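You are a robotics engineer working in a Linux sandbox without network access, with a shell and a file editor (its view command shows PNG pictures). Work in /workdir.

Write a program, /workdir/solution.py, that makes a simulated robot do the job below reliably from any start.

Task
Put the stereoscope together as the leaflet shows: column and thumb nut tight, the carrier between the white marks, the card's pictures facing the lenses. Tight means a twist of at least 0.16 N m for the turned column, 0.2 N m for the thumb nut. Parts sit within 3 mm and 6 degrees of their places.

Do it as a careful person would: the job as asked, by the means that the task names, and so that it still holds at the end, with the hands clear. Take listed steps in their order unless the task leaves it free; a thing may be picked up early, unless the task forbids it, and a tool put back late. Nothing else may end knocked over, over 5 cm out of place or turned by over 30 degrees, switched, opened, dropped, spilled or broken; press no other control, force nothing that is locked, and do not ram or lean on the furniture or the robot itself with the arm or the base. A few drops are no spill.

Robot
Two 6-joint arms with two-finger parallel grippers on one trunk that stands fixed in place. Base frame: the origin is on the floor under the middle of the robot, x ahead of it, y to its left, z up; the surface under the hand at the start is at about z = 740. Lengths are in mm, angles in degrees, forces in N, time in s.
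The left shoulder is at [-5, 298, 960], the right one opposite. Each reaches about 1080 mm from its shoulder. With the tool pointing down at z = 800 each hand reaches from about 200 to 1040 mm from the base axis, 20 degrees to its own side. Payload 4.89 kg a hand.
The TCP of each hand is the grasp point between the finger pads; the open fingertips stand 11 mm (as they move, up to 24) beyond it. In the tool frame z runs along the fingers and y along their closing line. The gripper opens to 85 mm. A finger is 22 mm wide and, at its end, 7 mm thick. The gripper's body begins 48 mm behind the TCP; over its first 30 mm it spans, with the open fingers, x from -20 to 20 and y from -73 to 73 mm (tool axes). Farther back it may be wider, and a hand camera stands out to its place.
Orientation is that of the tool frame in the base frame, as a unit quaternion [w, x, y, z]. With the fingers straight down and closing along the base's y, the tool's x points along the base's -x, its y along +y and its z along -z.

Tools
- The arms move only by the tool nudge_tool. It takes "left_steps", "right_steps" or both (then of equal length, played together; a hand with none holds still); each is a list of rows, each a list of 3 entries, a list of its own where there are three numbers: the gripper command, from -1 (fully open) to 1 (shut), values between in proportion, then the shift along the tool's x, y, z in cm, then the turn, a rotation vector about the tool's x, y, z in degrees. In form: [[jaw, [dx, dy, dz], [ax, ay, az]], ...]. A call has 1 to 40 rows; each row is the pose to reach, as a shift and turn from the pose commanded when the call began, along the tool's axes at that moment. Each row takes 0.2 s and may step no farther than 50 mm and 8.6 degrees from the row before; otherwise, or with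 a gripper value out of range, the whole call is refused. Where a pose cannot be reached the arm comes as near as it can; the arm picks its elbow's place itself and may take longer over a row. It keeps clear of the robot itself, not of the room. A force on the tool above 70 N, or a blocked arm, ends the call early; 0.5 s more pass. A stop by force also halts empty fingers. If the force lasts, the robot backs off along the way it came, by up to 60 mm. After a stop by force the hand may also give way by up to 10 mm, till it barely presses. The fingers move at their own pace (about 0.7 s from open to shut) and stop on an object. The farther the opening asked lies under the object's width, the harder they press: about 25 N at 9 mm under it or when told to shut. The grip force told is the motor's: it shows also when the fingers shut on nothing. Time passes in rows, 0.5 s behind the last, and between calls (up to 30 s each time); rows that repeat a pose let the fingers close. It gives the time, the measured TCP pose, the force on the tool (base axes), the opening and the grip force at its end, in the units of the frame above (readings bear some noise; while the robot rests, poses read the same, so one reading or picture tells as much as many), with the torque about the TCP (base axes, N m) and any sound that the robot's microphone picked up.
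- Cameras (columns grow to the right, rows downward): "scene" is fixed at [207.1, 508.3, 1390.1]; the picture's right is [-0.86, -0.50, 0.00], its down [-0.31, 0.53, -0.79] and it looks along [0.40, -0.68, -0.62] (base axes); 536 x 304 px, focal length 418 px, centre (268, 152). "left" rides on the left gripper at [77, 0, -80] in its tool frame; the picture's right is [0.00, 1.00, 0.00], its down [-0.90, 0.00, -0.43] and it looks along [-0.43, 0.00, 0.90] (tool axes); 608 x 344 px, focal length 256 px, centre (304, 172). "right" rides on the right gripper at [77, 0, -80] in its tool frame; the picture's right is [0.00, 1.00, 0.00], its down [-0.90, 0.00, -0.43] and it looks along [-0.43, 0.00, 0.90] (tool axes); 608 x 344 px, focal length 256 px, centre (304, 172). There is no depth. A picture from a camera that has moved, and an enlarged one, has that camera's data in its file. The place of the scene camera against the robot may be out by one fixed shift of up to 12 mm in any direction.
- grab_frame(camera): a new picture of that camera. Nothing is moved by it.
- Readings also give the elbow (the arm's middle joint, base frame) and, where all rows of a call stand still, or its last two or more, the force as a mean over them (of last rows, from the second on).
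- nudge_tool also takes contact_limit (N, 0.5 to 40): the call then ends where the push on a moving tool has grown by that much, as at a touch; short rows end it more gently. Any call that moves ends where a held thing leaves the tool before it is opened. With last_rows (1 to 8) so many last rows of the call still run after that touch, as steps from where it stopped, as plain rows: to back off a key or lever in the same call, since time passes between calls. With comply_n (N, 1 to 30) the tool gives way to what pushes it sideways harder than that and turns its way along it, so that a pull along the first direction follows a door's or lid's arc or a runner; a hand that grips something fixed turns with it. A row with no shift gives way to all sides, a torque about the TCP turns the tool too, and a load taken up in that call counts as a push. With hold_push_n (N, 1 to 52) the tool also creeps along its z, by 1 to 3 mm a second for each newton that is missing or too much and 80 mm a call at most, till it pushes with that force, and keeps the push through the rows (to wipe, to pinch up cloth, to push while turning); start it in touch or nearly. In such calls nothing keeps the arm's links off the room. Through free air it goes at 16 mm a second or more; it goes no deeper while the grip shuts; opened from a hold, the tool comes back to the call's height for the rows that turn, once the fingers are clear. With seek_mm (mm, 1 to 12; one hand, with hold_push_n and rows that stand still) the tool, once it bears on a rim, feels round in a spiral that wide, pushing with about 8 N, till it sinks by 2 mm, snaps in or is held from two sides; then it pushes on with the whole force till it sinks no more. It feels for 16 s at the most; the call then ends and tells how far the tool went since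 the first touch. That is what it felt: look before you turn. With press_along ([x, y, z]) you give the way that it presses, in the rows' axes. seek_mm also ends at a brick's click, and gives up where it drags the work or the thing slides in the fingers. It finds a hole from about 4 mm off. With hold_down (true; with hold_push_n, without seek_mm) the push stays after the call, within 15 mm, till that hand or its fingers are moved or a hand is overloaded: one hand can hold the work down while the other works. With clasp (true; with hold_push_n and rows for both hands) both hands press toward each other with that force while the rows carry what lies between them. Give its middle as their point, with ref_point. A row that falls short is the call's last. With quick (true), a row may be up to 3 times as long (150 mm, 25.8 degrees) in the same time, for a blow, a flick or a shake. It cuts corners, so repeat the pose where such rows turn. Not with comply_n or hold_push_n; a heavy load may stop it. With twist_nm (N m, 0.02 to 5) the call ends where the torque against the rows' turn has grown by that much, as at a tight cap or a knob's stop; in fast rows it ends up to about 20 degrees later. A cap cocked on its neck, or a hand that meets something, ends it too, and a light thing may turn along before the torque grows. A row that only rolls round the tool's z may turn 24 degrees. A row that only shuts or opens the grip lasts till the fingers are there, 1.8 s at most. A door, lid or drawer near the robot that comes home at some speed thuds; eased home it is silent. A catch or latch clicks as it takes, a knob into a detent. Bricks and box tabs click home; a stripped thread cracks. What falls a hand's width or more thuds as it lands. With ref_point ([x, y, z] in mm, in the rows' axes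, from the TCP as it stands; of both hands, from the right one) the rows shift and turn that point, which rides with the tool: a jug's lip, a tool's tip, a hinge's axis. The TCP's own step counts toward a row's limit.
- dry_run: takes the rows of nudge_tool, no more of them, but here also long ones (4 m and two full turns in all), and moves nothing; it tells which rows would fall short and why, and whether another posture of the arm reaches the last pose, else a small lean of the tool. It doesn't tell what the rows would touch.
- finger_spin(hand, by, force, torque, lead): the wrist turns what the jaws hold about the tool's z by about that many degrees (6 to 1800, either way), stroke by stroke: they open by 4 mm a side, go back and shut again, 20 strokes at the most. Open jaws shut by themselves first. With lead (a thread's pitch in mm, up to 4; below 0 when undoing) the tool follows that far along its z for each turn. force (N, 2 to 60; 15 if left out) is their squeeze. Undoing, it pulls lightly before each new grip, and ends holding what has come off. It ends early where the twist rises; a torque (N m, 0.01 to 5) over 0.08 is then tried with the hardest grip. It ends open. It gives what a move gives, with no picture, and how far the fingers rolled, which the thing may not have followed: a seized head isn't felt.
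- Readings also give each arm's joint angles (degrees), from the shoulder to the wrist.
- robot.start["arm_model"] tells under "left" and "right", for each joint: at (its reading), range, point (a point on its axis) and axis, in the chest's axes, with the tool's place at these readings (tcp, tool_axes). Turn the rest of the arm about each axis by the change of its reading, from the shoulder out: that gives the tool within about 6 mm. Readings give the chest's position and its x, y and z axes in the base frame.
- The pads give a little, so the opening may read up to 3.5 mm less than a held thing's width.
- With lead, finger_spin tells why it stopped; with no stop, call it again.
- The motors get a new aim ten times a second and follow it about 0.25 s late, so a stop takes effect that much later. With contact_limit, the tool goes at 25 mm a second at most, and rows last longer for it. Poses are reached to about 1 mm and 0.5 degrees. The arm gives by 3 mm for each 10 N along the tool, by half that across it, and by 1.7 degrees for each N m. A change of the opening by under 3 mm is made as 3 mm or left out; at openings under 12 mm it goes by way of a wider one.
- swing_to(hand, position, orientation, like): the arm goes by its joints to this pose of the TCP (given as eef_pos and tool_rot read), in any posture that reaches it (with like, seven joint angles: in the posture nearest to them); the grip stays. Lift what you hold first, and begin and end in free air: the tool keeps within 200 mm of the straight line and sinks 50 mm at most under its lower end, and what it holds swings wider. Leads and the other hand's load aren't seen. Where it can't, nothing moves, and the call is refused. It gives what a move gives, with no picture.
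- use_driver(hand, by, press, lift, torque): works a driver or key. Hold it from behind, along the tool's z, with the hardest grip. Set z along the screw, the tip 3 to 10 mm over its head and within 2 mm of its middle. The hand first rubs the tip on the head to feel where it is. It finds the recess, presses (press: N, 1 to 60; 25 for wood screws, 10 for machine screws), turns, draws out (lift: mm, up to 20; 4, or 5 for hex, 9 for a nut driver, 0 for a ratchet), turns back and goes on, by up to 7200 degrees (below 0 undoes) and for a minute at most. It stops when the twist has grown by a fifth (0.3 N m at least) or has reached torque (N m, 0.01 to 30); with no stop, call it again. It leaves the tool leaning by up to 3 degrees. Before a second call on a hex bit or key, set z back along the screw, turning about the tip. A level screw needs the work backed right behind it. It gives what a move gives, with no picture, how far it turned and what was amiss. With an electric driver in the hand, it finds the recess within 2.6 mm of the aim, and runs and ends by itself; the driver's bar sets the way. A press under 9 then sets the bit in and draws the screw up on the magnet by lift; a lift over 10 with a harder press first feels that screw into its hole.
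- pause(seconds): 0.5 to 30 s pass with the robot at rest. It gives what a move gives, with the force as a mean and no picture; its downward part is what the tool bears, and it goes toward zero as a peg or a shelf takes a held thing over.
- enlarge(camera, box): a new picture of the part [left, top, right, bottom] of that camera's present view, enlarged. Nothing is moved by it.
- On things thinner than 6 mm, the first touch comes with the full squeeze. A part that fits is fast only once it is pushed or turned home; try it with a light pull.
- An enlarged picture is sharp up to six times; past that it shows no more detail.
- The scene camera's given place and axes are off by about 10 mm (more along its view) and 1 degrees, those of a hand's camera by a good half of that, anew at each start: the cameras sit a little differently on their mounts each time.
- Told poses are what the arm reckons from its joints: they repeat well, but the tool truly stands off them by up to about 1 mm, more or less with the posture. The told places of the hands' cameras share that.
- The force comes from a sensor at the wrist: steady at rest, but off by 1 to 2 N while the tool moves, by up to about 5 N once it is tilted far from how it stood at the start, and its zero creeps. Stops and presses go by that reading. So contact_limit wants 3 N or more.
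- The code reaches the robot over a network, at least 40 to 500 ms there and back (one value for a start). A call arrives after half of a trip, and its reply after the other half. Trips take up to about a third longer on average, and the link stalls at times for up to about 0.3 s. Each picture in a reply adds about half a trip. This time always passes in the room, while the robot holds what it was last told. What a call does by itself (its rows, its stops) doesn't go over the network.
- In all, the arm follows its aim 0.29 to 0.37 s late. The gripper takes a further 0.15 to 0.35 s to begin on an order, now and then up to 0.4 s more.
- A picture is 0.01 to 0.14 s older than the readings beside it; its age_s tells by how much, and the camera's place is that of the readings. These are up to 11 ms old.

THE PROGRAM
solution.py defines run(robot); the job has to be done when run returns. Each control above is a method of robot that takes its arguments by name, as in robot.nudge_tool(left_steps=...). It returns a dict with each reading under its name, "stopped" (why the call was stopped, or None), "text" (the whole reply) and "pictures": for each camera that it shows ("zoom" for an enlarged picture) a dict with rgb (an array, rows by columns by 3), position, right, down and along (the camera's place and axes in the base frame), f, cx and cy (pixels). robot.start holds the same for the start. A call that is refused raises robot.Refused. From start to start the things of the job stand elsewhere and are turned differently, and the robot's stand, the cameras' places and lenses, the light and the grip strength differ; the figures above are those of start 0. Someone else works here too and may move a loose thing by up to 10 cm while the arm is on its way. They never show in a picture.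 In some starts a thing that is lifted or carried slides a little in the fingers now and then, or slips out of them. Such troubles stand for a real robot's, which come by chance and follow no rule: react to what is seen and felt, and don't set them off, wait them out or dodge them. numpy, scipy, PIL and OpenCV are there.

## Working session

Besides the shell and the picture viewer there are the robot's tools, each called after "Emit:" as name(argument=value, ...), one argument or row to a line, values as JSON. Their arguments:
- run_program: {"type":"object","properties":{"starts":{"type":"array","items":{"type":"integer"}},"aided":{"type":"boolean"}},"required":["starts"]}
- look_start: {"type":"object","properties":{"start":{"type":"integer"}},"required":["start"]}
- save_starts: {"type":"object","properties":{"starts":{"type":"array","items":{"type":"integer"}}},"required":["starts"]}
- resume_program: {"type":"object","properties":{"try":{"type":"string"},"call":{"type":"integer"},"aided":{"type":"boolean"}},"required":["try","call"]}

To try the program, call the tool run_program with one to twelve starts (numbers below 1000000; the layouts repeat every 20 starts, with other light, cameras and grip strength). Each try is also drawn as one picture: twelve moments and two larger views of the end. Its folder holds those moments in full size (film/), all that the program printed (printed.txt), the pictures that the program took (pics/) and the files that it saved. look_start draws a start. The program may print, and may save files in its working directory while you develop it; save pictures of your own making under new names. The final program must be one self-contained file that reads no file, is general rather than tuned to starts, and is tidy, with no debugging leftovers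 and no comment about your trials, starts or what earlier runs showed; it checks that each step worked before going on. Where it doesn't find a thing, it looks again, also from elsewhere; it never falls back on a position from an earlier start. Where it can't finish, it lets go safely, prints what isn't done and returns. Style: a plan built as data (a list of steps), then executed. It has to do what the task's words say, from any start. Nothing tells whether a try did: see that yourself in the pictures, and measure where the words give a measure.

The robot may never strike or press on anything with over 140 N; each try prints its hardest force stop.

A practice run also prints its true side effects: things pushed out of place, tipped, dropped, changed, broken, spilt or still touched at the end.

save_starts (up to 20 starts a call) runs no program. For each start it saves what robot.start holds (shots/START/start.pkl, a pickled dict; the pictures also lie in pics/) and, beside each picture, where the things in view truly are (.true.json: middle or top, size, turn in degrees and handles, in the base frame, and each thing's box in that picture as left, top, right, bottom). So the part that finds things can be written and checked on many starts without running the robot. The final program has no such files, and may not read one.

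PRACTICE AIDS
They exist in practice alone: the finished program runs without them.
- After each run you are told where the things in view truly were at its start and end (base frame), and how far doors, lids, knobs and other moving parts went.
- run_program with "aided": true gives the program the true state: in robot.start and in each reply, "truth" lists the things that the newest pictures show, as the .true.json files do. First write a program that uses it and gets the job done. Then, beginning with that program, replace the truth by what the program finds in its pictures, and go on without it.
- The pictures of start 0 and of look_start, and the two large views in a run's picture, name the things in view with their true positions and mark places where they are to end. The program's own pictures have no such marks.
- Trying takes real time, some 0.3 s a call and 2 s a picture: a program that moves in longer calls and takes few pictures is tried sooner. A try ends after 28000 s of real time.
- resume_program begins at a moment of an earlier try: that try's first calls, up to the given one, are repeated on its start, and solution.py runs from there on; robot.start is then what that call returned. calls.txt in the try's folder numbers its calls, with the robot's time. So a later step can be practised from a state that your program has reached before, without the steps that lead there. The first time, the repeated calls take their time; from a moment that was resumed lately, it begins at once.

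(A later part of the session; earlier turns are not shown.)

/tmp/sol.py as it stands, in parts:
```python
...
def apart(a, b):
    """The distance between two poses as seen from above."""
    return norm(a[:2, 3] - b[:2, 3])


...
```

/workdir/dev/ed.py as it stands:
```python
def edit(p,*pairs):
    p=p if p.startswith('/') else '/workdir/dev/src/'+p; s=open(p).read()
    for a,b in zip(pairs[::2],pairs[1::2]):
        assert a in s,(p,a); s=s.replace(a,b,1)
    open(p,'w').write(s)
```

```bash
cd /workdir; cat dev/src/60_job.py; cat dev/harness.py; cat dev/mk.py dev/fk.sh dev/ed.py
```

```text
# ----------------------------------------------------------------------------------------------------------------
# The job
# ----------------------------------------------------------------------------------------------------------------

# Rounds of places (x, y, bearing) from which the table is looked over; the later ones are for what is still missing.
LOOKOUTS = [[(450, -150, 0), (450, -350, 0), (700, -320, 0), (790, -280, -20), (720, -250, -90), (720, -20, 60),
             (620, 150, -80), (450, 60, 0)],
            [(420, -60, -100), (400, -280, 100), (560, -380, -50), (600, -200, 120), (800, -120, 0), (700, 100, 20)]]
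LARGEST_FIRST = ['foot', 'holder', 'leaflet', 'rail', 'hood', 'nut', 'column', 'carrier', 'board', 'fin', 'card',
                 'lens 1', 'lens 2']
ATTEMPTS = 5


class Job(Bench):
    """Carries out the plan, and keeps track of the steps that are done."""

    def __init__(self, robot):
        super().__init__(robot)
        self.done, self.bearing = [], None

    def seat(self, step):
        return seat_of(step, self.bodies, self.bearing)

    def survey(self):
        """Finds everything that is not yet fitted, and the foot with what is."""
        if not self.right.pads:
            wall = Scan([self.right.first_view]).wall()
            self.room.wall = wall + 10 if wall else min(-500.0, self.right.pose[1, 3] - 90)
            self.calibrate(self.right)
        fitted = [name for name in STEPS if STEPS[name] in self.done or self.is_up(STEPS[name])]
        missing, views = [name for name in LARGEST_FIRST if name not in fitted], []
        for lookouts in LOOKOUTS:
            self.right.set_fingers(0)
            for x, y, bearing in lookouts:
                self.travel(self.right, [shift(x - back, y + back, 1100) @ turn(z=bearing) @ DOWN for back in (0, 60, 120)])
                views.append(self.picture(self.right))
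            scan = Scan(views)
            self.room.wall = scan.wall() or self.room.wall
            for name in list(missing):
                if self.find(name, views, scan, fitted, missing):
                    missing.remove(name)
            if not self.room.fences:
                guesses = [Guess(body, views, standing(body)) for body in self.bodies.values() if body.kind != 'leaflet']
                fit(self.right.pads + guesses, (3, 2, 1.2), self.right.mount)
            if not missing:
                break
        if 'leaflet' in self.bodies and not self.room.fences:
            self.room.fence_in()
        pending = next((step for step in PLAN if step not in self.done), None)
        if pending and missing == [pending.part] and pending.part in self.bodies:
            self.bodies[pending.part].pose = self.seat(pending)
        elif missing:
            raise Trouble('not found: ' + ', '.join(missing))

    def find(self, name, views, scan, fitted, missing):
        """Searches the views for one thing, and notes where it is; tells whether it was found."""
        kind, earlier = name.split()[0], self.bodies.get(name)
        known = [body for other, body in self.bodies.items() if other not in missing]
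        solid = [body for body in known if not (kind == 'foot' or (kind in SLOTS and body.kind == 'holder'))]

        def allowed(body):
            points = body.balls()
            return (points[:, 1].min() > self.room.wall - 10 and points[:, 0].max() < 1200
                    and (kind != 'leaflet' or points[:, 0].min() > 700) and not any(overlap(body, b) for b in solid))

        for view in views:
            view.screens[:-1] = known
        expected = ([earlier.pose] if earlier else []) + self.slots(kind, known)
        body = search(kind, views, scan, allowed, [p for p in expected if allowed(Body(SHAPES[kind], p))])
        if body is None:
            return False
        self.bodies[name] = body
        if name == 'foot' and earlier and apart(body.pose, earlier.pose) > 3:
            self.move_along(fitted, shift(*(body.pose - earlier.pose)[:2, 3]))
        if name == 'foot' and 'rail' in fitted:
            self.follow_rail(views)
        return True

    def slots(self, kind, others):
        """The poses in the holder that are meant for such a part and are free."""
        if kind not in SLOTS or 'holder' not in self.bodies:
            return []
        poses = [self.bodies['holder'].pose @ t @ shift(*slot) for t in likenesses('holder') for slot in SLOTS[kind]]
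        return [pose for pose in poses if all(apart(pose, body.pose) > 60 for body in others if body.kind in SLOTS)]

    def move_along(self, names, change):
        for name in names:
            self.bodies[name].pose = change @ self.bodies[name].pose

    def follow_rail(self, views):
        """Finds which way the rail points on the column, and turns what stands on it along."""
        rail, axis = self.bodies['rail'], self.bodies['column'].pose
        scan = Scan(views, axis[:2, 3] - 200, axis[:2, 3] + 200, seat_height('rail'))
        near = itertools.islice((body for _, body in scan.places('rail') if apart(body.pose, axis) < 35), 3)
        bearings = [heading(body.pose[:3, 0]) + side for body in near for side in (0, 180)] + [heading(rail.pose[:3, 0])]
        trials = [replace(rail, pose=seat_of(STEPS['rail'], self.bodies, bearing)) for bearing in bearings]
        views = [view.without(rail) for view in views]
        share, best = max(((locate(trial, views, MOUNTED, 5), trial) for trial in trials), key=lambda r: r[0])
        if share < 0.4:
            raise Trouble('the rail does not show on the column')
        self.move_along([step.part for step in PLAN[1:] if step in self.done and step.part != 'rail'],
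                        best.pose @ inv(rail.pose))
        rail.pose, self.bearing = best.pose, heading(best.pose[:3, 0])

    def choose_bearing(self):
        """The way the rail is to point so that every part can be put on with the least trouble."""

        def cost(bearing):
            bodies, total = {name: replace(body) for name, body in self.bodies.items()}, 0.0
            for step in PLAN[1:]:
                part, seat = bodies[step.part], seat_of(step, bodies, bearing)
                others = [body for body in bodies.values() if body is not part] + self.room.fences
                fixed = [bodies[name] for name in ('leaflet', 'holder', 'card') if bodies[name] is not part]
                grasp = self.room.grasp(part, [seat], step.rise, others)
                detour = grasp or self.room.grasp(part, [seat], step.rise, others, start=seat)
                total += grasp.cost if grasp else detour.cost + 4 if detour else 50
                total += max(0.0, 38 - self.room.clearance(part.balls(seat), fixed)) / 4
                way_up = np.vstack([part.balls(raised(part.pose, height)) for height in (60, 100, 140)])
                total += 3 * (self.room.clearance(way_up, [b for b in others if b.pose[2, 3] > TABLE + 90]) < 20)
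                if step.part == 'nut':
                    bodies['rail'].pose = bodies['rail'].pose @ turn(z=-8)
                part.pose = seat
            return total

        costs = np.array([cost(bearing) for bearing in range(0, 360, 20)])
        return 20.0 * np.argmin(costs + 0.3 * np.minimum(np.roll(costs, 1) + np.roll(costs, -1), 60))

    def is_up(self, step):
        """Whether the step's part was last seen at its place, well seated or not."""
        if not {step.part, step.base} <= self.bodies.keys() or (step.base in STEPS and STEPS[step.base] not in self.done):
            return False
        pose = self.bodies[step.part].pose
        return apart(pose, self.bodies[step.base].pose @ shift(*step.seat)) < 25 and pose[2, 3] > seat_height(step.part) - 8

    def own_seat(self, step):
        """The seat of a part that is up, turned like the part as far as that makes no difference."""
        pose = self.bodies[step.part].pose
        seat = seat_of(step, self.bodies, heading(pose[:3, 0]))
        if step.twist:
            return shift(*seat[:3, 3]) @ turn(z=heading(pose[:3, 0]))
        return min((seat @ t for t in likenesses(self.bodies[step.part].kind)), key=lambda other: gap(pose, other)[1])

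    def fits(self, step, slack=2.4):
        distance, twist = gap(self.own_seat(step), self.bodies[step.part].pose)
        return distance < slack and twist < 4.5

    def observe(self, step, views):
        """Finds how a part that is up sits, with more views if these leave doubt; tells whether it is there at all."""
        part = self.bodies[step.part]
        for more in (0, 2):
            added = self.look_round(self.right, sights(part), more, [view.tool for view in views[-2:]])
            views = views + added
            seen = [view.without(part) for view in added or views]
            find = examine(replace(part, pose=self.own_seat(step)), seen, MOUNTED, 2)
            other = examine(part, seen, FREE, 8)
            find = other if other.edges > find.edges + 0.08 else find
            if find.likely and (more or max(gap(find.body.pose, self.own_seat(step))) < 2):
                part.pose = find.body.pose
                return True
        return False

    def look_at_base(self, step):
        """Measures the part on which the step's part is to sit; returns the views."""
        base, spot = self.bodies[step.base], self.seat(step)[:3, 3]
        base.pose = levelled(base.pose, seat_height(step.base))
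        first = step.base == 'foot'
        views = self.look_round(self.right, sights(base, spot, 50 if step.base == 'rail' else 110), 3 if first else 2)
        confirm(base, views, STANDING if first else MOUNTED)
        if first:
            fit(self.right.pads + [Guess(base, views, STANDING)], (1.5, 1, 0.7), self.right.mount)
        return views

    def look_at_part(self, part, grasp, spread):
        """Measures a part before it is taken, from another side than the hand will come; returns the views."""
        if not grasp.arm.pads:
            self.calibrate(grasp.arm)
        views = self.look_round(grasp.arm, sights(part), 1, [grasp.start @ grasp.tool])
        find = examine(part, views, spread, 8)
        if not find.likely:
            views += self.look_round(grasp.arm, sights(part), 1, [views[0].tool], margin=25)
            find = examine(part, views, spread, 16)
        if not find.likely:
            raise Trouble(f'the {part.kind} is not where it was')
        part.pose = find.body.pose
        return views

    def fetch(self, step, plan, spread):
        """Takes the step's part in the way that plan() gives; returns that grasp."""
        part, grasp = self.bodies[step.part], plan()
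        views = self.look_at_part(part, grasp, spread)
        arm, grasp = grasp.arm, plan()
        if grasp is None or grasp.arm is not arm:
            raise Trouble(f'the {part.kind} cannot be taken as it lies')
        self.take(part, grasp, views, spread)
        return grasp

    def restage(self, step):
        """Stands a part that lies badly, or out of the right arm's reach, where it can be taken for fitting."""
        part, others = self.bodies[step.part], self.room.others(self.bodies[step.part])
        ground = self.room.open_ground(part)
        places = self.slots(part.kind, others) or [ground @ turn(z=yaw) @ rests(part.kind)[0] for yaw in range(0, 360, 30)]
        places = places[:1 if TURNS.get(part.kind, 1) > 2 else None]
        places = [p for p in places if self.room.grasp(part, [self.seat(step)], step.rise, others, start=p)]
        if self.room.grasp(part, places, 30, others, fitting=False) is None:
            raise Trouble(f'there is no way to take the {part.kind}')
        grasp = self.fetch(step, lambda: self.room.grasp(part, places, 30, others, fitting=False), standing(part))
        self.lift_off(grasp.arm, 30)
        self.set_down(grasp.arm, grasp.end)
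        part.pose = grasp.end

    def put_in(self, step, end, views):
        """Carries the held part over its seat, looks at both, and lowers it until it is in."""
        arm, part, base = self.right, self.right.load.body, self.bodies[step.base]
        relative = inv(base.pose) @ end
        witness = self.bodies['foot'] if step.base == 'column' else base
        spread, around = (STANDING, 60) if witness.kind == 'foot' else (MOUNTED, 70)
        for sideways in (0, 0.6, -0.6):
            waiting = base.pose @ shift(step.berth, 0, step.rise) @ relative
            self.check_grip(arm, waiting)
            if step.twist and angle(arm.load.grip[:3, 2], -UP) > 2.5:
                raise Trouble(f'the {part.kind} has tilted in the fingers')
            self.go(arm, [waiting @ inv(arm.load.grip)], contact_limit=6)
            views = views + [self.picture(arm, sights(witness, end[:3, 3], around))]
            confirm(witness, views, spread, 2)
            seat = levelled(base.pose @ relative, end[2, 3])
            if self.room.room_at(arm, seat @ inv(arm.load.grip), arm.opening, self.room.others()) < 0:
                raise Trouble(f'the {part.kind} has slid too far in the fingers')
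            if self.insert(arm, seat, step.depth, step.slack, sideways):
                return
            self.lift(arm, step.rise - arm.height_over(seat))
        raise Trouble(f'the {part.kind} does not go in')

    def perform(self, step):
        """One step of the plan, from wherever its part is."""
        arm, part, views = self.right, self.bodies[step.part], self.look_at_base(step)
        up = self.is_up(step)
        if up and not self.observe(step, views):
            del self.bodies[step.part]
            raise Trouble(f'the {part.kind} is not on the {step.base}')
        seated = up and (self.fits(step, step.slack) if step.twist else self.fits(step))
        if seated and not step.twist:
            return

        def plan():
            return self.room.grasp(part, [self.seat(step)], step.rise, self.room.others(part))

        if plan() is None:
            self.restage(step)
        grasp = self.fetch(step, plan, FREE if up else standing(part))
        end, rolls = grasp.end, None
        if step.twist:
            position = (end @ grasp.tool)[:3, 3]
            rolls = self.room.rolls(arm, position, grasp.hold.width + 9, self.room.others())
            end = arm.rolled(position, -UP, rolls[0]) @ inv(grasp.tool)
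        if not seated:
            self.lift_off(arm, step.rise)
            self.put_in(step, end, views)
        if step.twist:
            self.screw(arm, end, step.twist, rolls)
        self.release(arm, grasp.hold.approach)
        self.check(step)

    def check(self, step):
        """Looks whether the part that was just let go sits as it should."""
        part = self.bodies[step.part]
        if not self.observe(step, [self.picture(self.right, sights(part))]):
            raise Trouble(f'the {part.kind} does not show on the {step.base}')
        if not self.fits(step):
            raise Trouble(f'the {part.kind} does not sit well')
        if step.part == 'nut':
            self.follow_rail(self.look_round(self.right, sights(self.bodies['rail']), 2, margin=50))

    def inspect(self):
        """Looks the whole stereoscope over, and takes back the steps whose parts do not sit as they should."""
        views = []
        for names in (('hood', 'board', 'fin', 'nut'), ('carrier', 'card')):
            views += self.look_round(self.right, np.vstack([sights(self.bodies[name]) for name in names]), 2)
        confirm(self.bodies['rail'], views, MOUNTED)
        self.done = PLAN[:3] + [step for step in PLAN[3:] if self.observe(step, views) and self.fits(step)]

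    def work(self):
        """Goes through the plan; after a mishap it frees the hands, finds everything anew and goes on."""
        mishaps, surveyed, inspections = collections.Counter(), False, 0
        while True:
            step = next((step for step in PLAN if step not in self.done), None)
            try:
                if not surveyed:
                    for arm in self.room.arms if mishaps else ():
                        self.let_go(arm)
                    self.survey()
                    surveyed = True
                if step:
                    if step.part == 'rail' and not self.is_up(step):
                        self.bearing = self.choose_bearing()
                    self.perform(step)
                    self.done.append(step)
                elif inspections < 2:
                    self.inspect()
                    inspections += 2 if len(self.done) == len(PLAN) else 1
                else:
                    return
            except Trouble as trouble:
                print(f'{step.part if step else "inspection"}: {trouble}')
                mishaps[step], surveyed = mishaps[step] + 1, False
                if mishaps[step] >= ATTEMPTS:
                    return

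    def finish(self):
        """Clears the hands away and tells how far the job got."""
        for arm in self.room.arms:
            with contextlib.suppress(Trouble):
                self.let_go(arm)
            with contextlib.suppress(Trouble):
                self.park(arm)
        left = [step.part for step in PLAN if step not in self.done]
        print('Not done: ' + ', '.join(left) if left else 'The stereoscope is put together.')


def run(robot):
    job = Job(robot)
    try:
        job.work()
    finally:
        job.finish()

# ---- development harness ----
import pickle, time, os
from PIL import Image
np.set_printoptions(precision=2,suppress=True,linewidth=170)
_print=print; LOGF=open('log.txt','w')
def log(*a): _print(*a,file=LOGF,flush=True)
def print(*a): _print(*a); log('####',*a)
def overlay(view,bodies,label=''):
    im=(255*(view.rgb/255.)**0.7).astype(np.uint8)
    for b in bodies:
        t=Trace(view,b,1.0)
        if not t.count: continue
        m,tr=t.match(np.zeros(t.count),max(.5,1/t.scale))
        for p,w in zip(t.pixels,tr/t.weight):
            cv2.circle(im,tuple(int(round(v*16)) for v in p),12,(0,255,0) if w>.4 else (255,0,255),-1,cv2.LINE_AA,4)
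    im=im[::-1,::-1].copy(); cv2.putText(im,label,(3,14),0,0.5,(255,255,0),1)
    return im
COUNT=[0,0]; QUIET=[0]
def _save(view,body,share):
    COUNT[0]+=1; Image.fromarray(overlay(view,[body],f'{COUNT[0]} c{COUNT[1]} {body.kind} {share:.2f}')).save(f'fit{COUNT[0]:03d}.jpg',quality=88); return f'#{COUNT[0]}'
TRUTH=[[]]
TNAME={'foot':'iron foot','rail':'slide rail','hood':'eye hood','board':'lens board','lens':'framed lens','fin':'dividing fin','carrier':'card carrier','card':'stereo card','column':'turned column','nut':'thumb nut','holder':'slotted holder','leaflet':'leaflet'}
def _true(b):
    ts=[t for t in TRUTH[0] if t['name']==TNAME[b.kind]]
    return min(ts,key=lambda t:norm(b.middle-t['centre'])) if ts else None
def _at(b):
    t=_true(b); return f'at={b.pose[:3,3].round(1)} yaw={heading(b.pose[:3,0]):.1f} tilt={angle(b.pose[:3,2],UP):.1f}'+(f" ERR={(b.middle-t['centre']).round(1)} T{t['yaw']:.0f}/{t['tilt']}" if t else '')
def _inhand(arm):
    b=replace(arm.load.body,pose=arm.pose@arm.load.grip); t=_true(b)
    return f" TRUE-in-tool={apply(inv(arm.pose),t['centre']).round(1)} est={apply(arm.load.grip,b.shape.middle).round(1)} T{t['yaw']:.0f}/{t['tilt']} est{heading(b.pose[:3,0]):.0f}/{angle(b.pose[:3,2],UP):.0f}" if t else ''
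_confirm=confirm
def confirm(body,views,spread,reach=6.0):
    old=body.pose
    try: _confirm(body,views,spread,reach)
    finally:
        a,b=edge_share(body,views),edge_share(body,views[-1:]); log(f'  confirm{_save(views[-1],body,b)} {body.kind} n={len(views)} {a:.2f} last={b:.2f} d={to_vector(inv(old)@body.pose).round(1)} {_at(body)}')
_examine=examine
def examine(body,views,spread,reach=5.0,**k):
    f=_examine(body,views,spread,reach,**k)
    log(f'  examine{_save(views[-1].without(body),f.body,f.edges) if len(views)<6 else ""} {body.kind} n={len(views)} e={f.edges:.2f} c={f.colours:.2f} d={to_vector(inv(body.pose)@f.body.pose).round(1)} {_at(f.body)}'); return f
_cg=Bench.check_grip
def _check_grip(self,arm,near):
    old=arm.load.seen
    try: return _cg(self,arm,near)
    finally:
        v=LAST[0].from_tool(); v.screens=v.screens[-1:]; b=replace(arm.load.body,pose=arm.load.seen); sh=edge_share(b,[v])
        log(f'  grip{_save(v,b,sh)} {b.kind} share={sh:.2f}/{arm.load.share:.2f} change={to_vector(inv(old)@arm.load.seen).round(1)} seen-grip={to_vector(inv(arm.load.grip)@arm.load.seen).round(1)}'+_inhand(arm))
Bench.check_grip=_check_grip
def _wrap(cls,name,show):
    f=getattr(cls,name); static=isinstance(cls.__dict__[name],staticmethod)
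    def g(*a,**k):
        t=time.process_time(); r=f(*a,**k); log(f'  {name}:',show(r,*a),f'cpu={time.process_time()-t:.1f}' if time.process_time()-t>2 else ''); return r
    setattr(cls,name,staticmethod(g) if static else g)
_wrap(Bench,'lower',lambda r,arm,seat,d:f'{r:.1f} {to_vector(inv(seat)@arm.pose@arm.load.grip).round(1)}')
_wrap(Bench,'feel',lambda r,arm,seat:f'{r:.1f} {to_vector(inv(seat)@arm.pose@arm.load.grip).round(1)}')
_wrap(Bench,'take',lambda r,s,p,g,*a:f'{g.arm.side} {g.hold.point} reach {g.hold.reach} lean {angle(g.tool[:3,2],-UP):.0f} cost {g.cost:.2f} opening {g.arm.opening} share {g.arm.load.share:.2f}'+_inhand(g.arm))
_wrap(Bench,'calibrate',lambda r,s,a:f'{a.side} {to_vector(a.mount.pose)} {[round(edge_share(g.body,g.views),2) for g in a.pads]}')
_wrap(Job,'survey',lambda r,s:f'wall {s.room.wall} mount {to_vector(s.right.mount.pose)}')
_wrap(Job,'choose_bearing',lambda r,s:r)
_wrap(Job,'follow_rail',lambda r,s,v:_at(s.bodies['rail']))
_wrap(Job,'fits',lambda r,s,st,*a:f'{st.part} {r} {to_vector(inv(s.own_seat(st))@s.bodies[st.part].pose).round(1)}')
_wrap(Room,'rolls',lambda r,*a:r)
_call=Link.call
def _logged(self,control,**k):
    r=_call(self,control,**k); COUNT[1]+=1; TRUTH[0]=r.get('truth') or TRUTH[0]
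    if control not in('enlarge','grab_frame'):
        side='left' if 'left_steps' in k or k.get('hand')=='left' else 'right'
        opt={a:b for a,b in k.items() if not a.endswith('_steps') and a not in('ref_point','press_along')}
        extra=[l for l in r['text'].split('\n') if any(w in l.lower() for w in('sound','thud','click','crack','heard'))]
        log(f"    call{COUNT[1]} t={r['time_s']} {side[0]} {'' if control=='nudge_tool' else control} {opt} pos={r[side+'_eef_pos']} F={r[side+'_wrist_force']} T={r[side+'_ft_torque'][2]} o={r[side+'_opening']} {(r['stopped'] or '')[:90]} {extra or ''}")
    return r
Link.call=_logged
_picture=Arm.picture
def _lpic(self,*a,**k):
    v=LAST[0]=_picture(self,*a,**k); TCPS[COUNT[1]]=(self.side,v.tool,self.opening,v.mount.pose,v.mount.table); pickle.dump(TCPS,open('tcps.pkl','wb')); return v
LAST=[None]; TCPS={}; Arm.picture=_lpic
def snapshot(b,label):
    st=dict(start=dict(arm_model=b.link.robot.start['arm_model']),bodies={k:(v.kind,v.pose) for k,v in b.bodies.items()},wall=b.room.wall,back=b.room.back,fences=[f.pose for f in b.room.fences],count=list(COUNT),done=[s.part for s in b.done],bearing=b.bearing,
        arms={a.side:dict(mount=a.mount.pose,table=a.mount.table,aim=a.aim,pads=bool(a.pads),load=a.load and dict(name=[k for k,v in b.bodies.items() if v is a.load.body][0],hold=HOLDS[a.load.body.kind].index(a.load.hold),rest=(a.load.origin,a.load.free,a.load.grip,a.load.seen,a.load.share))) for a in b.room.arms})
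    pickle.dump(st,open(f'state_{COUNT[1]:03d}_{label.replace(" ","")}.pkl','wb'))
_perform=Job.perform
def _lperform(self,step):
    log('=====',step.part,'t',self.link.readings['time_s'],'call',COUNT[1]); snapshot(self,step.part)
    try: _perform(self,step)
    except Trouble: snapshot(self,'trouble'); raise
Job.perform=_lperform
_inspect=Job.inspect
def _linspect(self):
    log('===== inspect t',self.link.readings['time_s'],'call',COUNT[1]); snapshot(self,'inspect'); _inspect(self)
Job.inspect=_linspect
def restore(robot,blob):
    st=pickle.loads(blob); pic=dict(rgb=np.full((344,608,3),100,np.uint8),right=[0,1,0],down=[.9026,0,.4306],along=[.4306,0,-.9026],f=255.5,cx=304,cy=172)
    robot.start=dict(st['start'],**{k:v for k,v in robot.start.items() if k!='pictures'},pictures=dict(left=pic,right=pic))
    b=Job(robot); COUNT[:]=st['count']; b.room.wall,b.room.back,b.room.fences=st['wall'],st['back'],[Body(NEIGHBOURS,p) for p in st['fences']]
    b.bodies.update({k:Body(SHAPES[kind],pose,kind) for k,(kind,pose) in st['bodies'].items()}); b.done=[STEPS[k] for k in st['done']]; b.bearing=st['bearing']
    for a in b.room.arms:
        s=st['arms'][a.side]; a.mount.pose,a.mount.table,a.aim=s['mount'],s['table'],s['aim']
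        if s['pads']: a.pads=[Guess(Body(SHAPES['nut'],np.eye(4)),[],FREE)]
        if s['load']: p=b.bodies[s['load']['name']]; a.load=Load(p,HOLDS[p.kind][s['load']['hold']],*s['load']['rest'])
    return b
# mk.py [-o out] [experiment.py ...] [state.pkl]  -> solution.py ; mk.py final
import sys,glob,pickle
a=sys.argv[1:]; out='/workdir/solution.py'
if a[:1]==['-o']: out=a[1]; a=a[2:]
s=''.join(open(f).read() for f in sorted(glob.glob('/workdir/dev/src/[0-9]*.py')))
if a!=['final']:
    s+=open('/workdir/dev/harness.py').read()
    for f in a: s+=open(f).read() if f.endswith('.py') else f'\nBLOB={open(f,"rb").read()!r}\n'
open(out,'w').write(s); compile(s,'s','exec')
#!/bin/bash
# fk.sh layouts...  (two at a time)
cp /tmp/sol.py /tmp/sol_$$.py
printf '%s\n' "$@" | xargs -P ${P:-2} -I{} sh -c "rm -rf /tmp/fake{}; OMP_NUM_THREADS=1 timeout 1500 python3 /workdir/dev/fake.py {} /tmp/sol_$$.py > /tmp/f{}.txt 2>&1"
for n in "$@"; do tail -n 12 /tmp/f$n.txt; done
def edit(p,*pairs):
    p=p if p.startswith('/') else '/workdir/dev/src/'+p; s=open(p).read()
    for a,b in zip(pairs[::2],pairs[1::2]):
        assert a in s,(p,a); s=s.replace(a,b,1)
    open(p,'w').write(s)
```

```bash
cd /workdir; python3 dev/mk.py -o /tmp/sol.py; time dev/fk.sh 2 3; cat /tmp/b.py; sed -n 1,200p dev/fake.py
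```

```text
  File "/tmp/sol_4692.py", line 1860, in finish
    self.park(arm)
    ~~~~~~~~~^^^^^
  File "/tmp/sol_4692.py", line 1341, in park
    self.go(arm, [PARKED[arm.side]])
    ~~~~~~~^^^^^^^^^^^^^^^^^^^^^^^^^
  File "/tmp/sol_4692.py", line 1331, in go
    route = self.room.route(arm, goal)
  File "/tmp/sol_4692.py", line 1191, in route
    legs = [(arm.pose, start)] * (apart(arm.pose, start) > 1) + legs
           ~~~~~~~~~~~~~~~~~~~~^~~~~~~~~~~~~~~~~~~~~~~~~~~~~~
TypeError: can't multiply sequence by non-int of type 'numpy.bool'
  File "/tmp/sol_4692.py", line 1860, in finish
    self.park(arm)
    ~~~~~~~~~^^^^^
  File "/tmp/sol_4692.py", line 1341, in park
    self.go(arm, [PARKED[arm.side]])
    ~~~~~~~^^^^^^^^^^^^^^^^^^^^^^^^^
  File "/tmp/sol_4692.py", line 1331, in go
    route = self.room.route(arm, goal)
  File "/tmp/sol_4692.py", line 1191, in route
    legs = [(arm.pose, start)] * (apart(arm.pose, start) > 1) + legs
           ~~~~~~~~~~~~~~~~~~~~^~~~~~~~~~~~~~~~~~~~~~~~~~~~~~
TypeError: can't multiply sequence by non-int of type 'numpy.bool'
import sys,pickle,glob
sys.argv=['x']; __name__='x'
exec(open('/workdir/dev/fake.py').read())
for n in (12,16,0,7,18):
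    import os; os.chdir('/tmp')
    S={}; exec(open('/tmp/sol.py').read(),S)
    r=Fake(n); j=S['restore'](r,open(glob.glob(f'/tmp/fake{n}/state_*_column.pkl')[0] if 0 else sorted(glob.glob(f'/tmp/fake{n}/state_*_column.pkl'))[0],'rb').read())
    c=j.bodies['column']; print(n,c.middle.round(),'axis',c.pose[:3,2].round(2),'foot',j.bodies['foot'].middle.round())
    others=j.room.others(c); h=S['HOLDS']['column'][1]; ground=j.room.open_ground(c); print(' ground',ground[:3,3])
    for arm in j.room.arms:
      for lean in h.leans:
        tool=h.tool(lean,1)
        a=[j.room.handling_cost(arm,h,tool,c,c.pose@t,30,others) for t in S['likenesses']('column')]; b=[j.room.handling_cost(arm,h,tool,c,ground@t,30,others) for t in S['likenesses']('column')]
        if any(x is not None for x in a) or abs(lean)>=45: print('  ',arm.side,lean,[round(x,1) for x in a if x is not None],[round(x,1) for x in b if x is not None])
"""Kinematic stand-in for the robot (development only). usage: fake.py layout [options]"""
import sys,os,pickle,json,runpy,time,glob
import numpy as np, cv2
from scipy.spatial.transform import Rotation
G={}; exec(compile(''.join(open(f).read() for f in sorted(glob.glob('/workdir/dev/src/[12]*.py'))),'fakesrc','exec'),G); globals().update({k:v for k,v in G.items() if not k.startswith('__')})
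NAMES={'leaflet':'leaflet','iron foot':'foot','slide rail':'rail','eye hood':'hood','lens board':'board','framed lens':'lens','dividing fin':'fin','card carrier':'carrier','stereo card':'card','turned column':'column','thumb nut':'nut','slotted holder':'holder'}
BACK={v:k for k,v in NAMES.items()}
COL=dict(wood=(72,50,38),brass=(100,78,33),iron=(52,48,48),steel=(190,190,190),tin=(175,170,165),felt=(105,60,58),print=(120,102,78),pasteboard=(55,55,55),beech=(125,100,70),paper=(180,172,165),pad=(28,28,28))
def layout(s):
    T={}
    for f in glob.glob(f'/workdir/shots/{s%20}/pics/000_*.true.json'):
        for t in json.load(open(f))['things']: T[(t['name'],tuple(t['centre']))]=t
    f=f'/workdir/dev/truth{s%20}.json'
    if os.path.exists(f):
        for t in json.load(open(f)): T[(t['name'],tuple(t['centre']))]=t
    out=[]
    for t in T.values():
        if t['name'] in NAMES:
            k=NAMES[t['name']]; sh=SHAPES[k]; P=shift(*t['centre'])@turn(z=t['yaw']+(90 if k in('holder','leaflet') else 0))
            if t['tilt']>45: P=P@turn(y=t['tilt'])
            P=P@shift(*-sh.middle); low=apply(P,sh.corners)[:,2].min()
            out.append(Body(sh,shift(z=(746 if k in('lens','card') else 740)-low)@P,k))
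    ks=[b.kind for b in out]
    if 'holder' not in ks: out.append(Body(SHAPES['holder'],out[ks.index('card')].pose@shift(-35,0,-6),'holder'))
    if 'leaflet' not in ks:
        r=out[ks.index('rail')].pose[:3,3]; out.append(Body(SHAPES['leaflet'],shift(max(r[0]+45,870),-230,740),'leaflet'))
    return out
class Fake:
    class Refused(Exception): pass
    def __init__(s,n,events=()):
        s.rng=np.random.default_rng(n); s.bodies=layout(n); st=pickle.load(open(f'/workdir/shots/{n%20}/start.pkl','rb'))
        s.wall={4:-625,6:-625,12:-625,5:-675,17:-675}.get(n%20,-575); s.t=0; s.calls=0; s.pics=0; s.events=list(events); s.fixed={}; s.turned={}; s.warn=set()
        s.start=st; link=Link(s); s.arms={k:Arm(link,k) for k in('left','right')}
        s.pose={k:a.pose for k,a in s.arms.items()}; s.open=dict(left=85.,right=85.); s.held=dict(left=None,right=None); s.grip={}; s.tz=0
        s.mount={k:from_vector(s.rng.normal(size=6)*[3,3,3,.3,.3,.3]) for k in s.pose}
        pics={k:s.render(k) for k in s.pose}; s.start=dict(st,**s.reply()); s.start['pictures']=dict(st['pictures'],**pics)
    def reply(s,stopped=None,**k):
        s.calls+=1; s.t+=0.5; r=dict(stopped=stopped,text=str(stopped or ''),time_s=round(s.t,1),pictures={})
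        for a,p in s.pose.items():
            x,y,z,w=Rotation.from_matrix(p[:3,:3]).as_quat()
            r.update({a+'_eef_pos':p[:3,3].round(1).tolist(),a+'_tool_rot':np.round([w,x,y,z],3).tolist(),a+'_opening':round(s.open[a],1),a+'_wrist_force':[0,0,0],a+'_ft_torque':[0,0,s.tz]})
        r['truth']=[dict(name=BACK[b.kind],centre=b.middle.round().tolist(),tilt=round(angle(b.pose[:3,2],UP)),yaw=round(heading(b.pose[:3,1])-90-(90 if b.kind in('holder','leaflet') else 0))) for b in s.bodies]
        r.update(k); return r
    def render(s,side,box=None):
        p0=s.start['pictures'][side]; f,c=p0['f'],np.array([304.,172.])
        if box: z=608/(box[2]-box[0]); f,c=f*z,(c-box[:2])*z
        told=s.pose[side]@CAMERA; cam=told@s.mount[side]; back=inv(cam); S=2
        im=np.zeros((344*S,608*S,3),np.uint8); im[:]=(112,114,116)
        def draw(pts,col):
            L=apply(back,pts)
            if (L[:,2]<5).any():
                out=[]
                for a,b in zip(L,np.roll(L,-1,0)):
                    if a[2]>=5: out.append(a)
                    if (a[2]>=5)!=(b[2]>=5): out.append(a+(b-a)*(5-a[2])/(b[2]-a[2]))
                if len(out)<3: return
                L=np.array(out)
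            px=np.clip((c+f*L[:,:2]/L[:,2:])*S-.5,-1e5,1e5); cv2.fillConvexPoly(im,np.rint(px*16).astype(np.int32),tuple(map(float,col)),8,4)
        draw(np.array([(0,s.wall,740),(1400,s.wall,740),(1400,s.wall,1800),(0,s.wall,1800)]),(78,92,75))
        items=[]; h=s.open[side]/2; tip=fingertip(2*h)
        fingers=Body(type('S',(),dict(pieces=[p for p in pad_pieces(h,tip)])),s.pose[side])
        for b in s.bodies+[fingers]:
            eye=apply(inv(b.pose),cam[:3,3])
            for p in b.shape.pieces:
                top=apply(b.pose,p.points)[:,2]
                items.append(((round(top.min()/2)+(999 if b is s.held[side] else 0),-norm(p.middle-eye)) if b is not fingers else (top.min()/2+(0 if s.held[side] is not None else 99),0),b,p,eye))
        for _,b,p,eye in sorted(items,key=lambda i:i[0]):
            for t,n in zip(p.triangles,p.normals):
                if n@(eye-t[0])>0:
                    col=np.array(COL[p.material],float)
                    draw(apply(b.pose,t),np.clip(col*(0.8+0.38*(b.pose[:3,:3]@n)@unit(np.array([-.4,.3,.8]))),0,255))
            if b.kind=='rail' and p is b.shape.pieces[0] and eye[2]>12:
                for x in(80,120): draw(apply(b.pose,[(x-1,-15,12),(x+1,-15,12),(x+1,15,12),(x-1,15,12)]),(230,230,230))
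                draw(apply(b.pose,circle(4.5,12)),(20,15,10))
        im=cv2.resize(im,(608,344),interpolation=cv2.INTER_AREA).astype(float)+s.rng.normal(0,2,(344,608,3)); s.pics+=1
        return dict(rgb=np.clip(im,0,255).astype(np.uint8),position=told[:3,3].tolist(),right=told[:3,0].tolist(),down=told[:3,1].tolist(),along=told[:3,2].tolist(),f=f,cx=c[0],cy=c[1])
    def grab_frame(s,camera): return s.reply(pictures={camera:s.render(camera)})
    def enlarge(s,camera,box):
        assert 0<=box[0]<box[2]<=608 and 0<=box[1]<box[3]<=344,box
        return s.reply(pictures={'zoom':s.render(camera,box)})
    def pause(s,seconds): s.t+=seconds; return s.reply()
    def seats(s,part):
        for st in PLAN:
            if st.part.split()[0]==part.kind:
                for b in s.bodies:
                    if b.kind==st.base: yield st,b,b.pose@shift(*st.seat)
    def floor(s,part,pose,slack=1.0):
        """how far the part is above what stops it"""
        for st,b,seat in s.seats(part):
            d=norm((pose-seat)[:2,3]); h=pose[2,3]-seat[2,3]
            if d<12 and -20<h<st.depth+30 and pose[2,2]>.98:
                if d>slack and h>st.depth-1.6: return h-st.depth,None
                return h-(max(0,3.6-s.turned.get(part.kind,0)/288) if st.twist else 0),(st,b,seat)
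        return apply(pose,part.shape.corners)[:,2].min()-740,None
    def say(s,m):
        if m not in s.warn: s.warn.add(m); print('FAKE:',m,'call',s.calls)
    def nudge_tool(s,left_steps=None,right_steps=None,contact_limit=None,quick=False,hold_push_n=None,seek_mm=None,twist_nm=None,ref_point=(0,0,0),press_along=None,**k):
        side='left' if left_steps else 'right'; rows=left_steps or right_steps; json.dumps(rows); assert not k,k
        if not 1<=len(rows)<=40: raise s.Refused('rows')
        o=s.pose[side]; ref=shift(*ref_point); poses=[o@ref@from_vector(np.r_[np.array(r[1])*10,r[2]])@inv(ref) for r in rows]
        for a,b,r in zip([o]+poses,poses,rows):
            v=to_vector(inv(a)@b); m=3 if quick else 1
            if norm(v[:3])>50*m or norm(v[3:])>(max(24,8.6*m) if norm(v[3:5])<.01 else 8.6*m) or abs(r[0])>1: raise s.Refused(f'step {v}')
        stopped=None; s.t+=0.5; drop=0
        for p,r in zip(poses,rows):
            s.t+=0.2; part=s.held[side]; p=shift(z=-drop)@p; was=s.pose[side]
            if abs(s.arms[side].roll(p))>175: s.say('roll limit'); break
            if part is not None:
                h,on=s.floor(part,p@s.grip[side],4 if seek_mm else 3 if hold_push_n else 1)
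                if on and (h<on[0].depth-2 or seek_mm):
                    d=(on[2]-p@s.grip[side])[:2,3]; p=shift(*d)@p
                if hold_push_n and on and on[0].twist:
                    dz=to_vector(inv(was)@p)[5]; s.turned[part.kind]=s.turned.get(part.kind,0)+dz; s.tz=round(.03+max(0,s.turned[part.kind]-1037)*.013,2)
                    if twist_nm and s.tz>twist_nm: stopped='the torque grew by the amount asked'
                if h<0 or hold_push_n:
                    p=shift(z=-h)@p; drop+=h
                    if contact_limit: stopped='the force on the tool changed by as much as was asked'
                    elif h<-2 and not hold_push_n: s.say(f'{part.kind} pressed by {h:.1f}')
                part.pose=p@s.grip[side]
                for b in s.bodies:
                    if b is not part and not(on or any(b is q for _,q,_ in s.seats(part))) and b.kind!='holder' and norm(b.middle-part.middle)<b.shape.radius+part.shape.radius:
                        if b.shape.distance(apply(inv(b.pose)@part.pose,part.shape.skin[::7])).min()<-.7: s.say(f'{part.kind} hits {b.kind}')
            s.pose[side]=p; want=42.5*(1-r[0])
            if abs(want-s.open[side])>1: s.fingers(side,want)
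            balls=placed(p,hand_balls(round(s.open[side]))); L=s.arms[side].links(p)
            if L is None: s.say('beyond the joints')
            else: balls=np.vstack([balls,L])
            if (balls[:,2]-balls[:,3]).min()<739.5: s.say('hand hits table')
            if (balls[:,1]-balls[:,3]).min()<s.wall: s.say('arm hits wall')
            for b in s.bodies:
                if b is not s.held[side] and b.clearance(balls)<-1.2:
                    s.say(f'hand hits {b.kind}')
                    if contact_limit: stopped='the force on the tool changed by as much as was asked'
            for e in list(s.events):
                m=e(s,side)
                if m: s.events.remove(e); stopped=m if isinstance(m,str) else stopped
            if stopped: break
        if seek_mm: stopped='it sank and bears again'; s.t+=3
        if not stopped and s.held[side] is None: s.pose[side]=s.pose[side]@from_vector(s.rng.normal(size=6)*[.25,.25,.2,.03,.03,.03])
        return s.reply(stopped)
    def fingers(s,side,want):
        p=s.pose[side]; part=s.held[side]
        if part is not None:
            if want>s.open[side]:
                s.held[side]=None; s.open[side]=want; s.tz=0; s.t+=1; h,on=s.floor(part,part.pose,3)
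                if h>6: s.say(f'{part.kind} let go {h:.0f} above its rest')
                part.pose=shift(z=-h)@part.pose
                if on: part.pose=shift(*on[2][:2,3],part.pose[2,3])@turn(z=heading(part.pose[:3,0])); s.fixed[id(part)]=on[0].part
            return
        s.t+=1
        if want<s.open[side]:
            tip=fingertip(min(s.open[side],want+20))
            def inside(b):
                q=apply(inv(p)@b.pose,np.vstack([b.shape.skin,b.shape.at])); return q[(abs(q[:,0])<11)&(q[:,2]<tip)&(q[:,2]>tip-37)&(abs(q[:,1])<s.open[side]/2+.5)]
            for b,q in sorted(((b,inside(b)) for b in s.bodies),key=lambda r:-np.ptp(r[1][:,1]) if len(r[1])>3 else 0):
                if len(q)>3 and np.ptp(q[:,1])>want:
                    if b.kind not in('nut','column'):
                        ax=max([sg*b.pose[:3,i] for i in range(3) for sg in SIDES],key=lambda a:a@p[:3,1]); c=apply(p,q.mean(0))
                        b.pose=shift(*c)@frame(axes=Rotation.align_vectors([p[:3,1]],[ax])[0].as_matrix())@shift(*-c)@b.pose; q=inside(b)
                    b.pose=p@shift(y=-(q[:,1].max()+q[:,1].min())/2)@inv(p)@b.pose
                    s.held[side],s.grip[side],s.open[side]=b,inv(p)@b.pose,max(1.9,np.ptp(q[:,1])-1); s.fixed.pop(id(b),0); return
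        s.open[side]=want
def pad_pieces(h,tip):
    for sd in SIDES:
        yield Piece([(a*x,sd*y,z) for a in SIDES for y in (h+.1,h+6.9) for x,z in [(10.85,tip-37),(10.85,tip-3),(9.95,tip-.9),(7.85,tip)]],'pad')
if __name__=='__main__':
    os.makedirs(f'/tmp/fake{sys.argv[1]}',exist_ok=True); os.chdir(f'/tmp/fake{sys.argv[1]}')
    ev=[]
    if len(sys.argv)>3:
        exec(open('/workdir/dev/events.py').read()); ev=[eval(a) for a in sys.argv[3:]]
    r=Fake(int(sys.argv[1]),ev); t=time.time()
    try: runpy.run_path(sys.argv[2])['run'](r)
    finally: print('FAKE END',sys.argv[1],'placed',len(r.fixed),'sim',round(r.t),'calls',r.calls,'pics',r.pics,'cpu',round(time.time()-t),sorted(r.warn))
real	0m3.331s
user	0m5.802s
sys	0m0.458s
```

```bash
cd /workdir; python3 - <<'E'
exec(open('dev/ed.py').read())
edit('40_room.py',"legs = [(arm.pose, start)] * (apart(arm.pose, start) > 1) + legs","legs = [(arm.pose, start)] + legs if apart(arm.pose, start) > 1 else legs")
E
python3 dev/mk.py -o /tmp/sol.py; time dev/fk.sh 2 3
```

```text
The stereoscope is put together.
FAKE END 2 placed 10 sim 676 calls 333 pics 116 cpu 110 []
The stereoscope is put together.
FAKE END 3 placed 10 sim 646 calls 319 pics 111 cpu 110 []
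real	1m52.034s
user	3m36.064s
sys	0m1.010s
```

```bash
cd /workdir; python3 dev/mk.py
```

```text
(no output)
```

Emit:
run_program(
  starts=[42],
  aided=true,
)

```text
start 42: the program ran to its end; ended at 1207 s after 547 calls; force stops 0; side effects: none; picture: runs/024_start42/film.png
truly, at the start (base frame, mm): iron foot middle [747.0, -136.0, 759.0], turned 157.0 degrees; slide rail middle [903.0, -69.0, 751.0], turned -92.0 degrees; eye hood middle [580.0, -178.0, 771.0], turned -88.0 degrees; lens board middle [632.0, 65.0, 777.0], turned -97.0 degrees; framed lens middle [751.0, -371.0, 779.0], turned 12.0 degrees; framed lens middle [770.0, -459.0, 779.0], turned 12.0 degrees; dividing fin middle [782.0, 11.0, 770.0], turned 74.0 degrees; card carrier middle [844.0, 79.0, 769.0], turned 1.0 degrees; stereo card middle [829.0, -401.0, 790.0], turned 12.0 degrees; turned column middle [610.0, -271.0, 799.0], turned -122.0 degrees; thumb nut middle [679.0, -419.0, 747.0], turned -104.0 degrees; slotted holder middle [795.0, -408.0, 748.0], turned -78.0 degrees; new wheel middle [655.0, 325.0, 764.0], turned -90.0 degrees
truly, at the end (base frame, mm): iron foot middle [747.0, -136.0, 759.0], turned 155.0 degrees; slide rail middle [756.0, -141.0, 871.0], turned -31.0 degrees; eye hood middle [580.0, -178.0, 771.0], turned -88.0 degrees; lens board middle [632.0, 65.0, 777.0], turned -97.0 degrees; framed lens middle [751.0, -371.0, 779.0], turned 12.0 degrees; framed lens middle [770.0, -459.0, 779.0], turned 12.0 degrees; dividing fin middle [782.0, 11.0, 770.0], turned 74.0 degrees; card carrier middle [844.0, 79.0, 769.0], turned 1.0 degrees; stereo card middle [829.0, -401.0, 790.0], turned 12.0 degrees; turned column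 middle [747.0, -136.0, 825.0], turned 35.0 degrees; thumb nut middle [747.0, -136.0, 879.0], turned 77.0 degrees
rail: the right arm was stopped (stopped in row 10 (right hand): the force on the tool changed by as much as was asked; the commanded pose now lies on the row's line, as far along as the tool got)
nut: something hangs on the nut
nut: the nut does not get tight
nut: the nut does not get tight
nut: the nut does not get tight
nut: the nut does not get tight
Not done: nut, hood, board, lens 1, lens 2, fin, carrier, card
```

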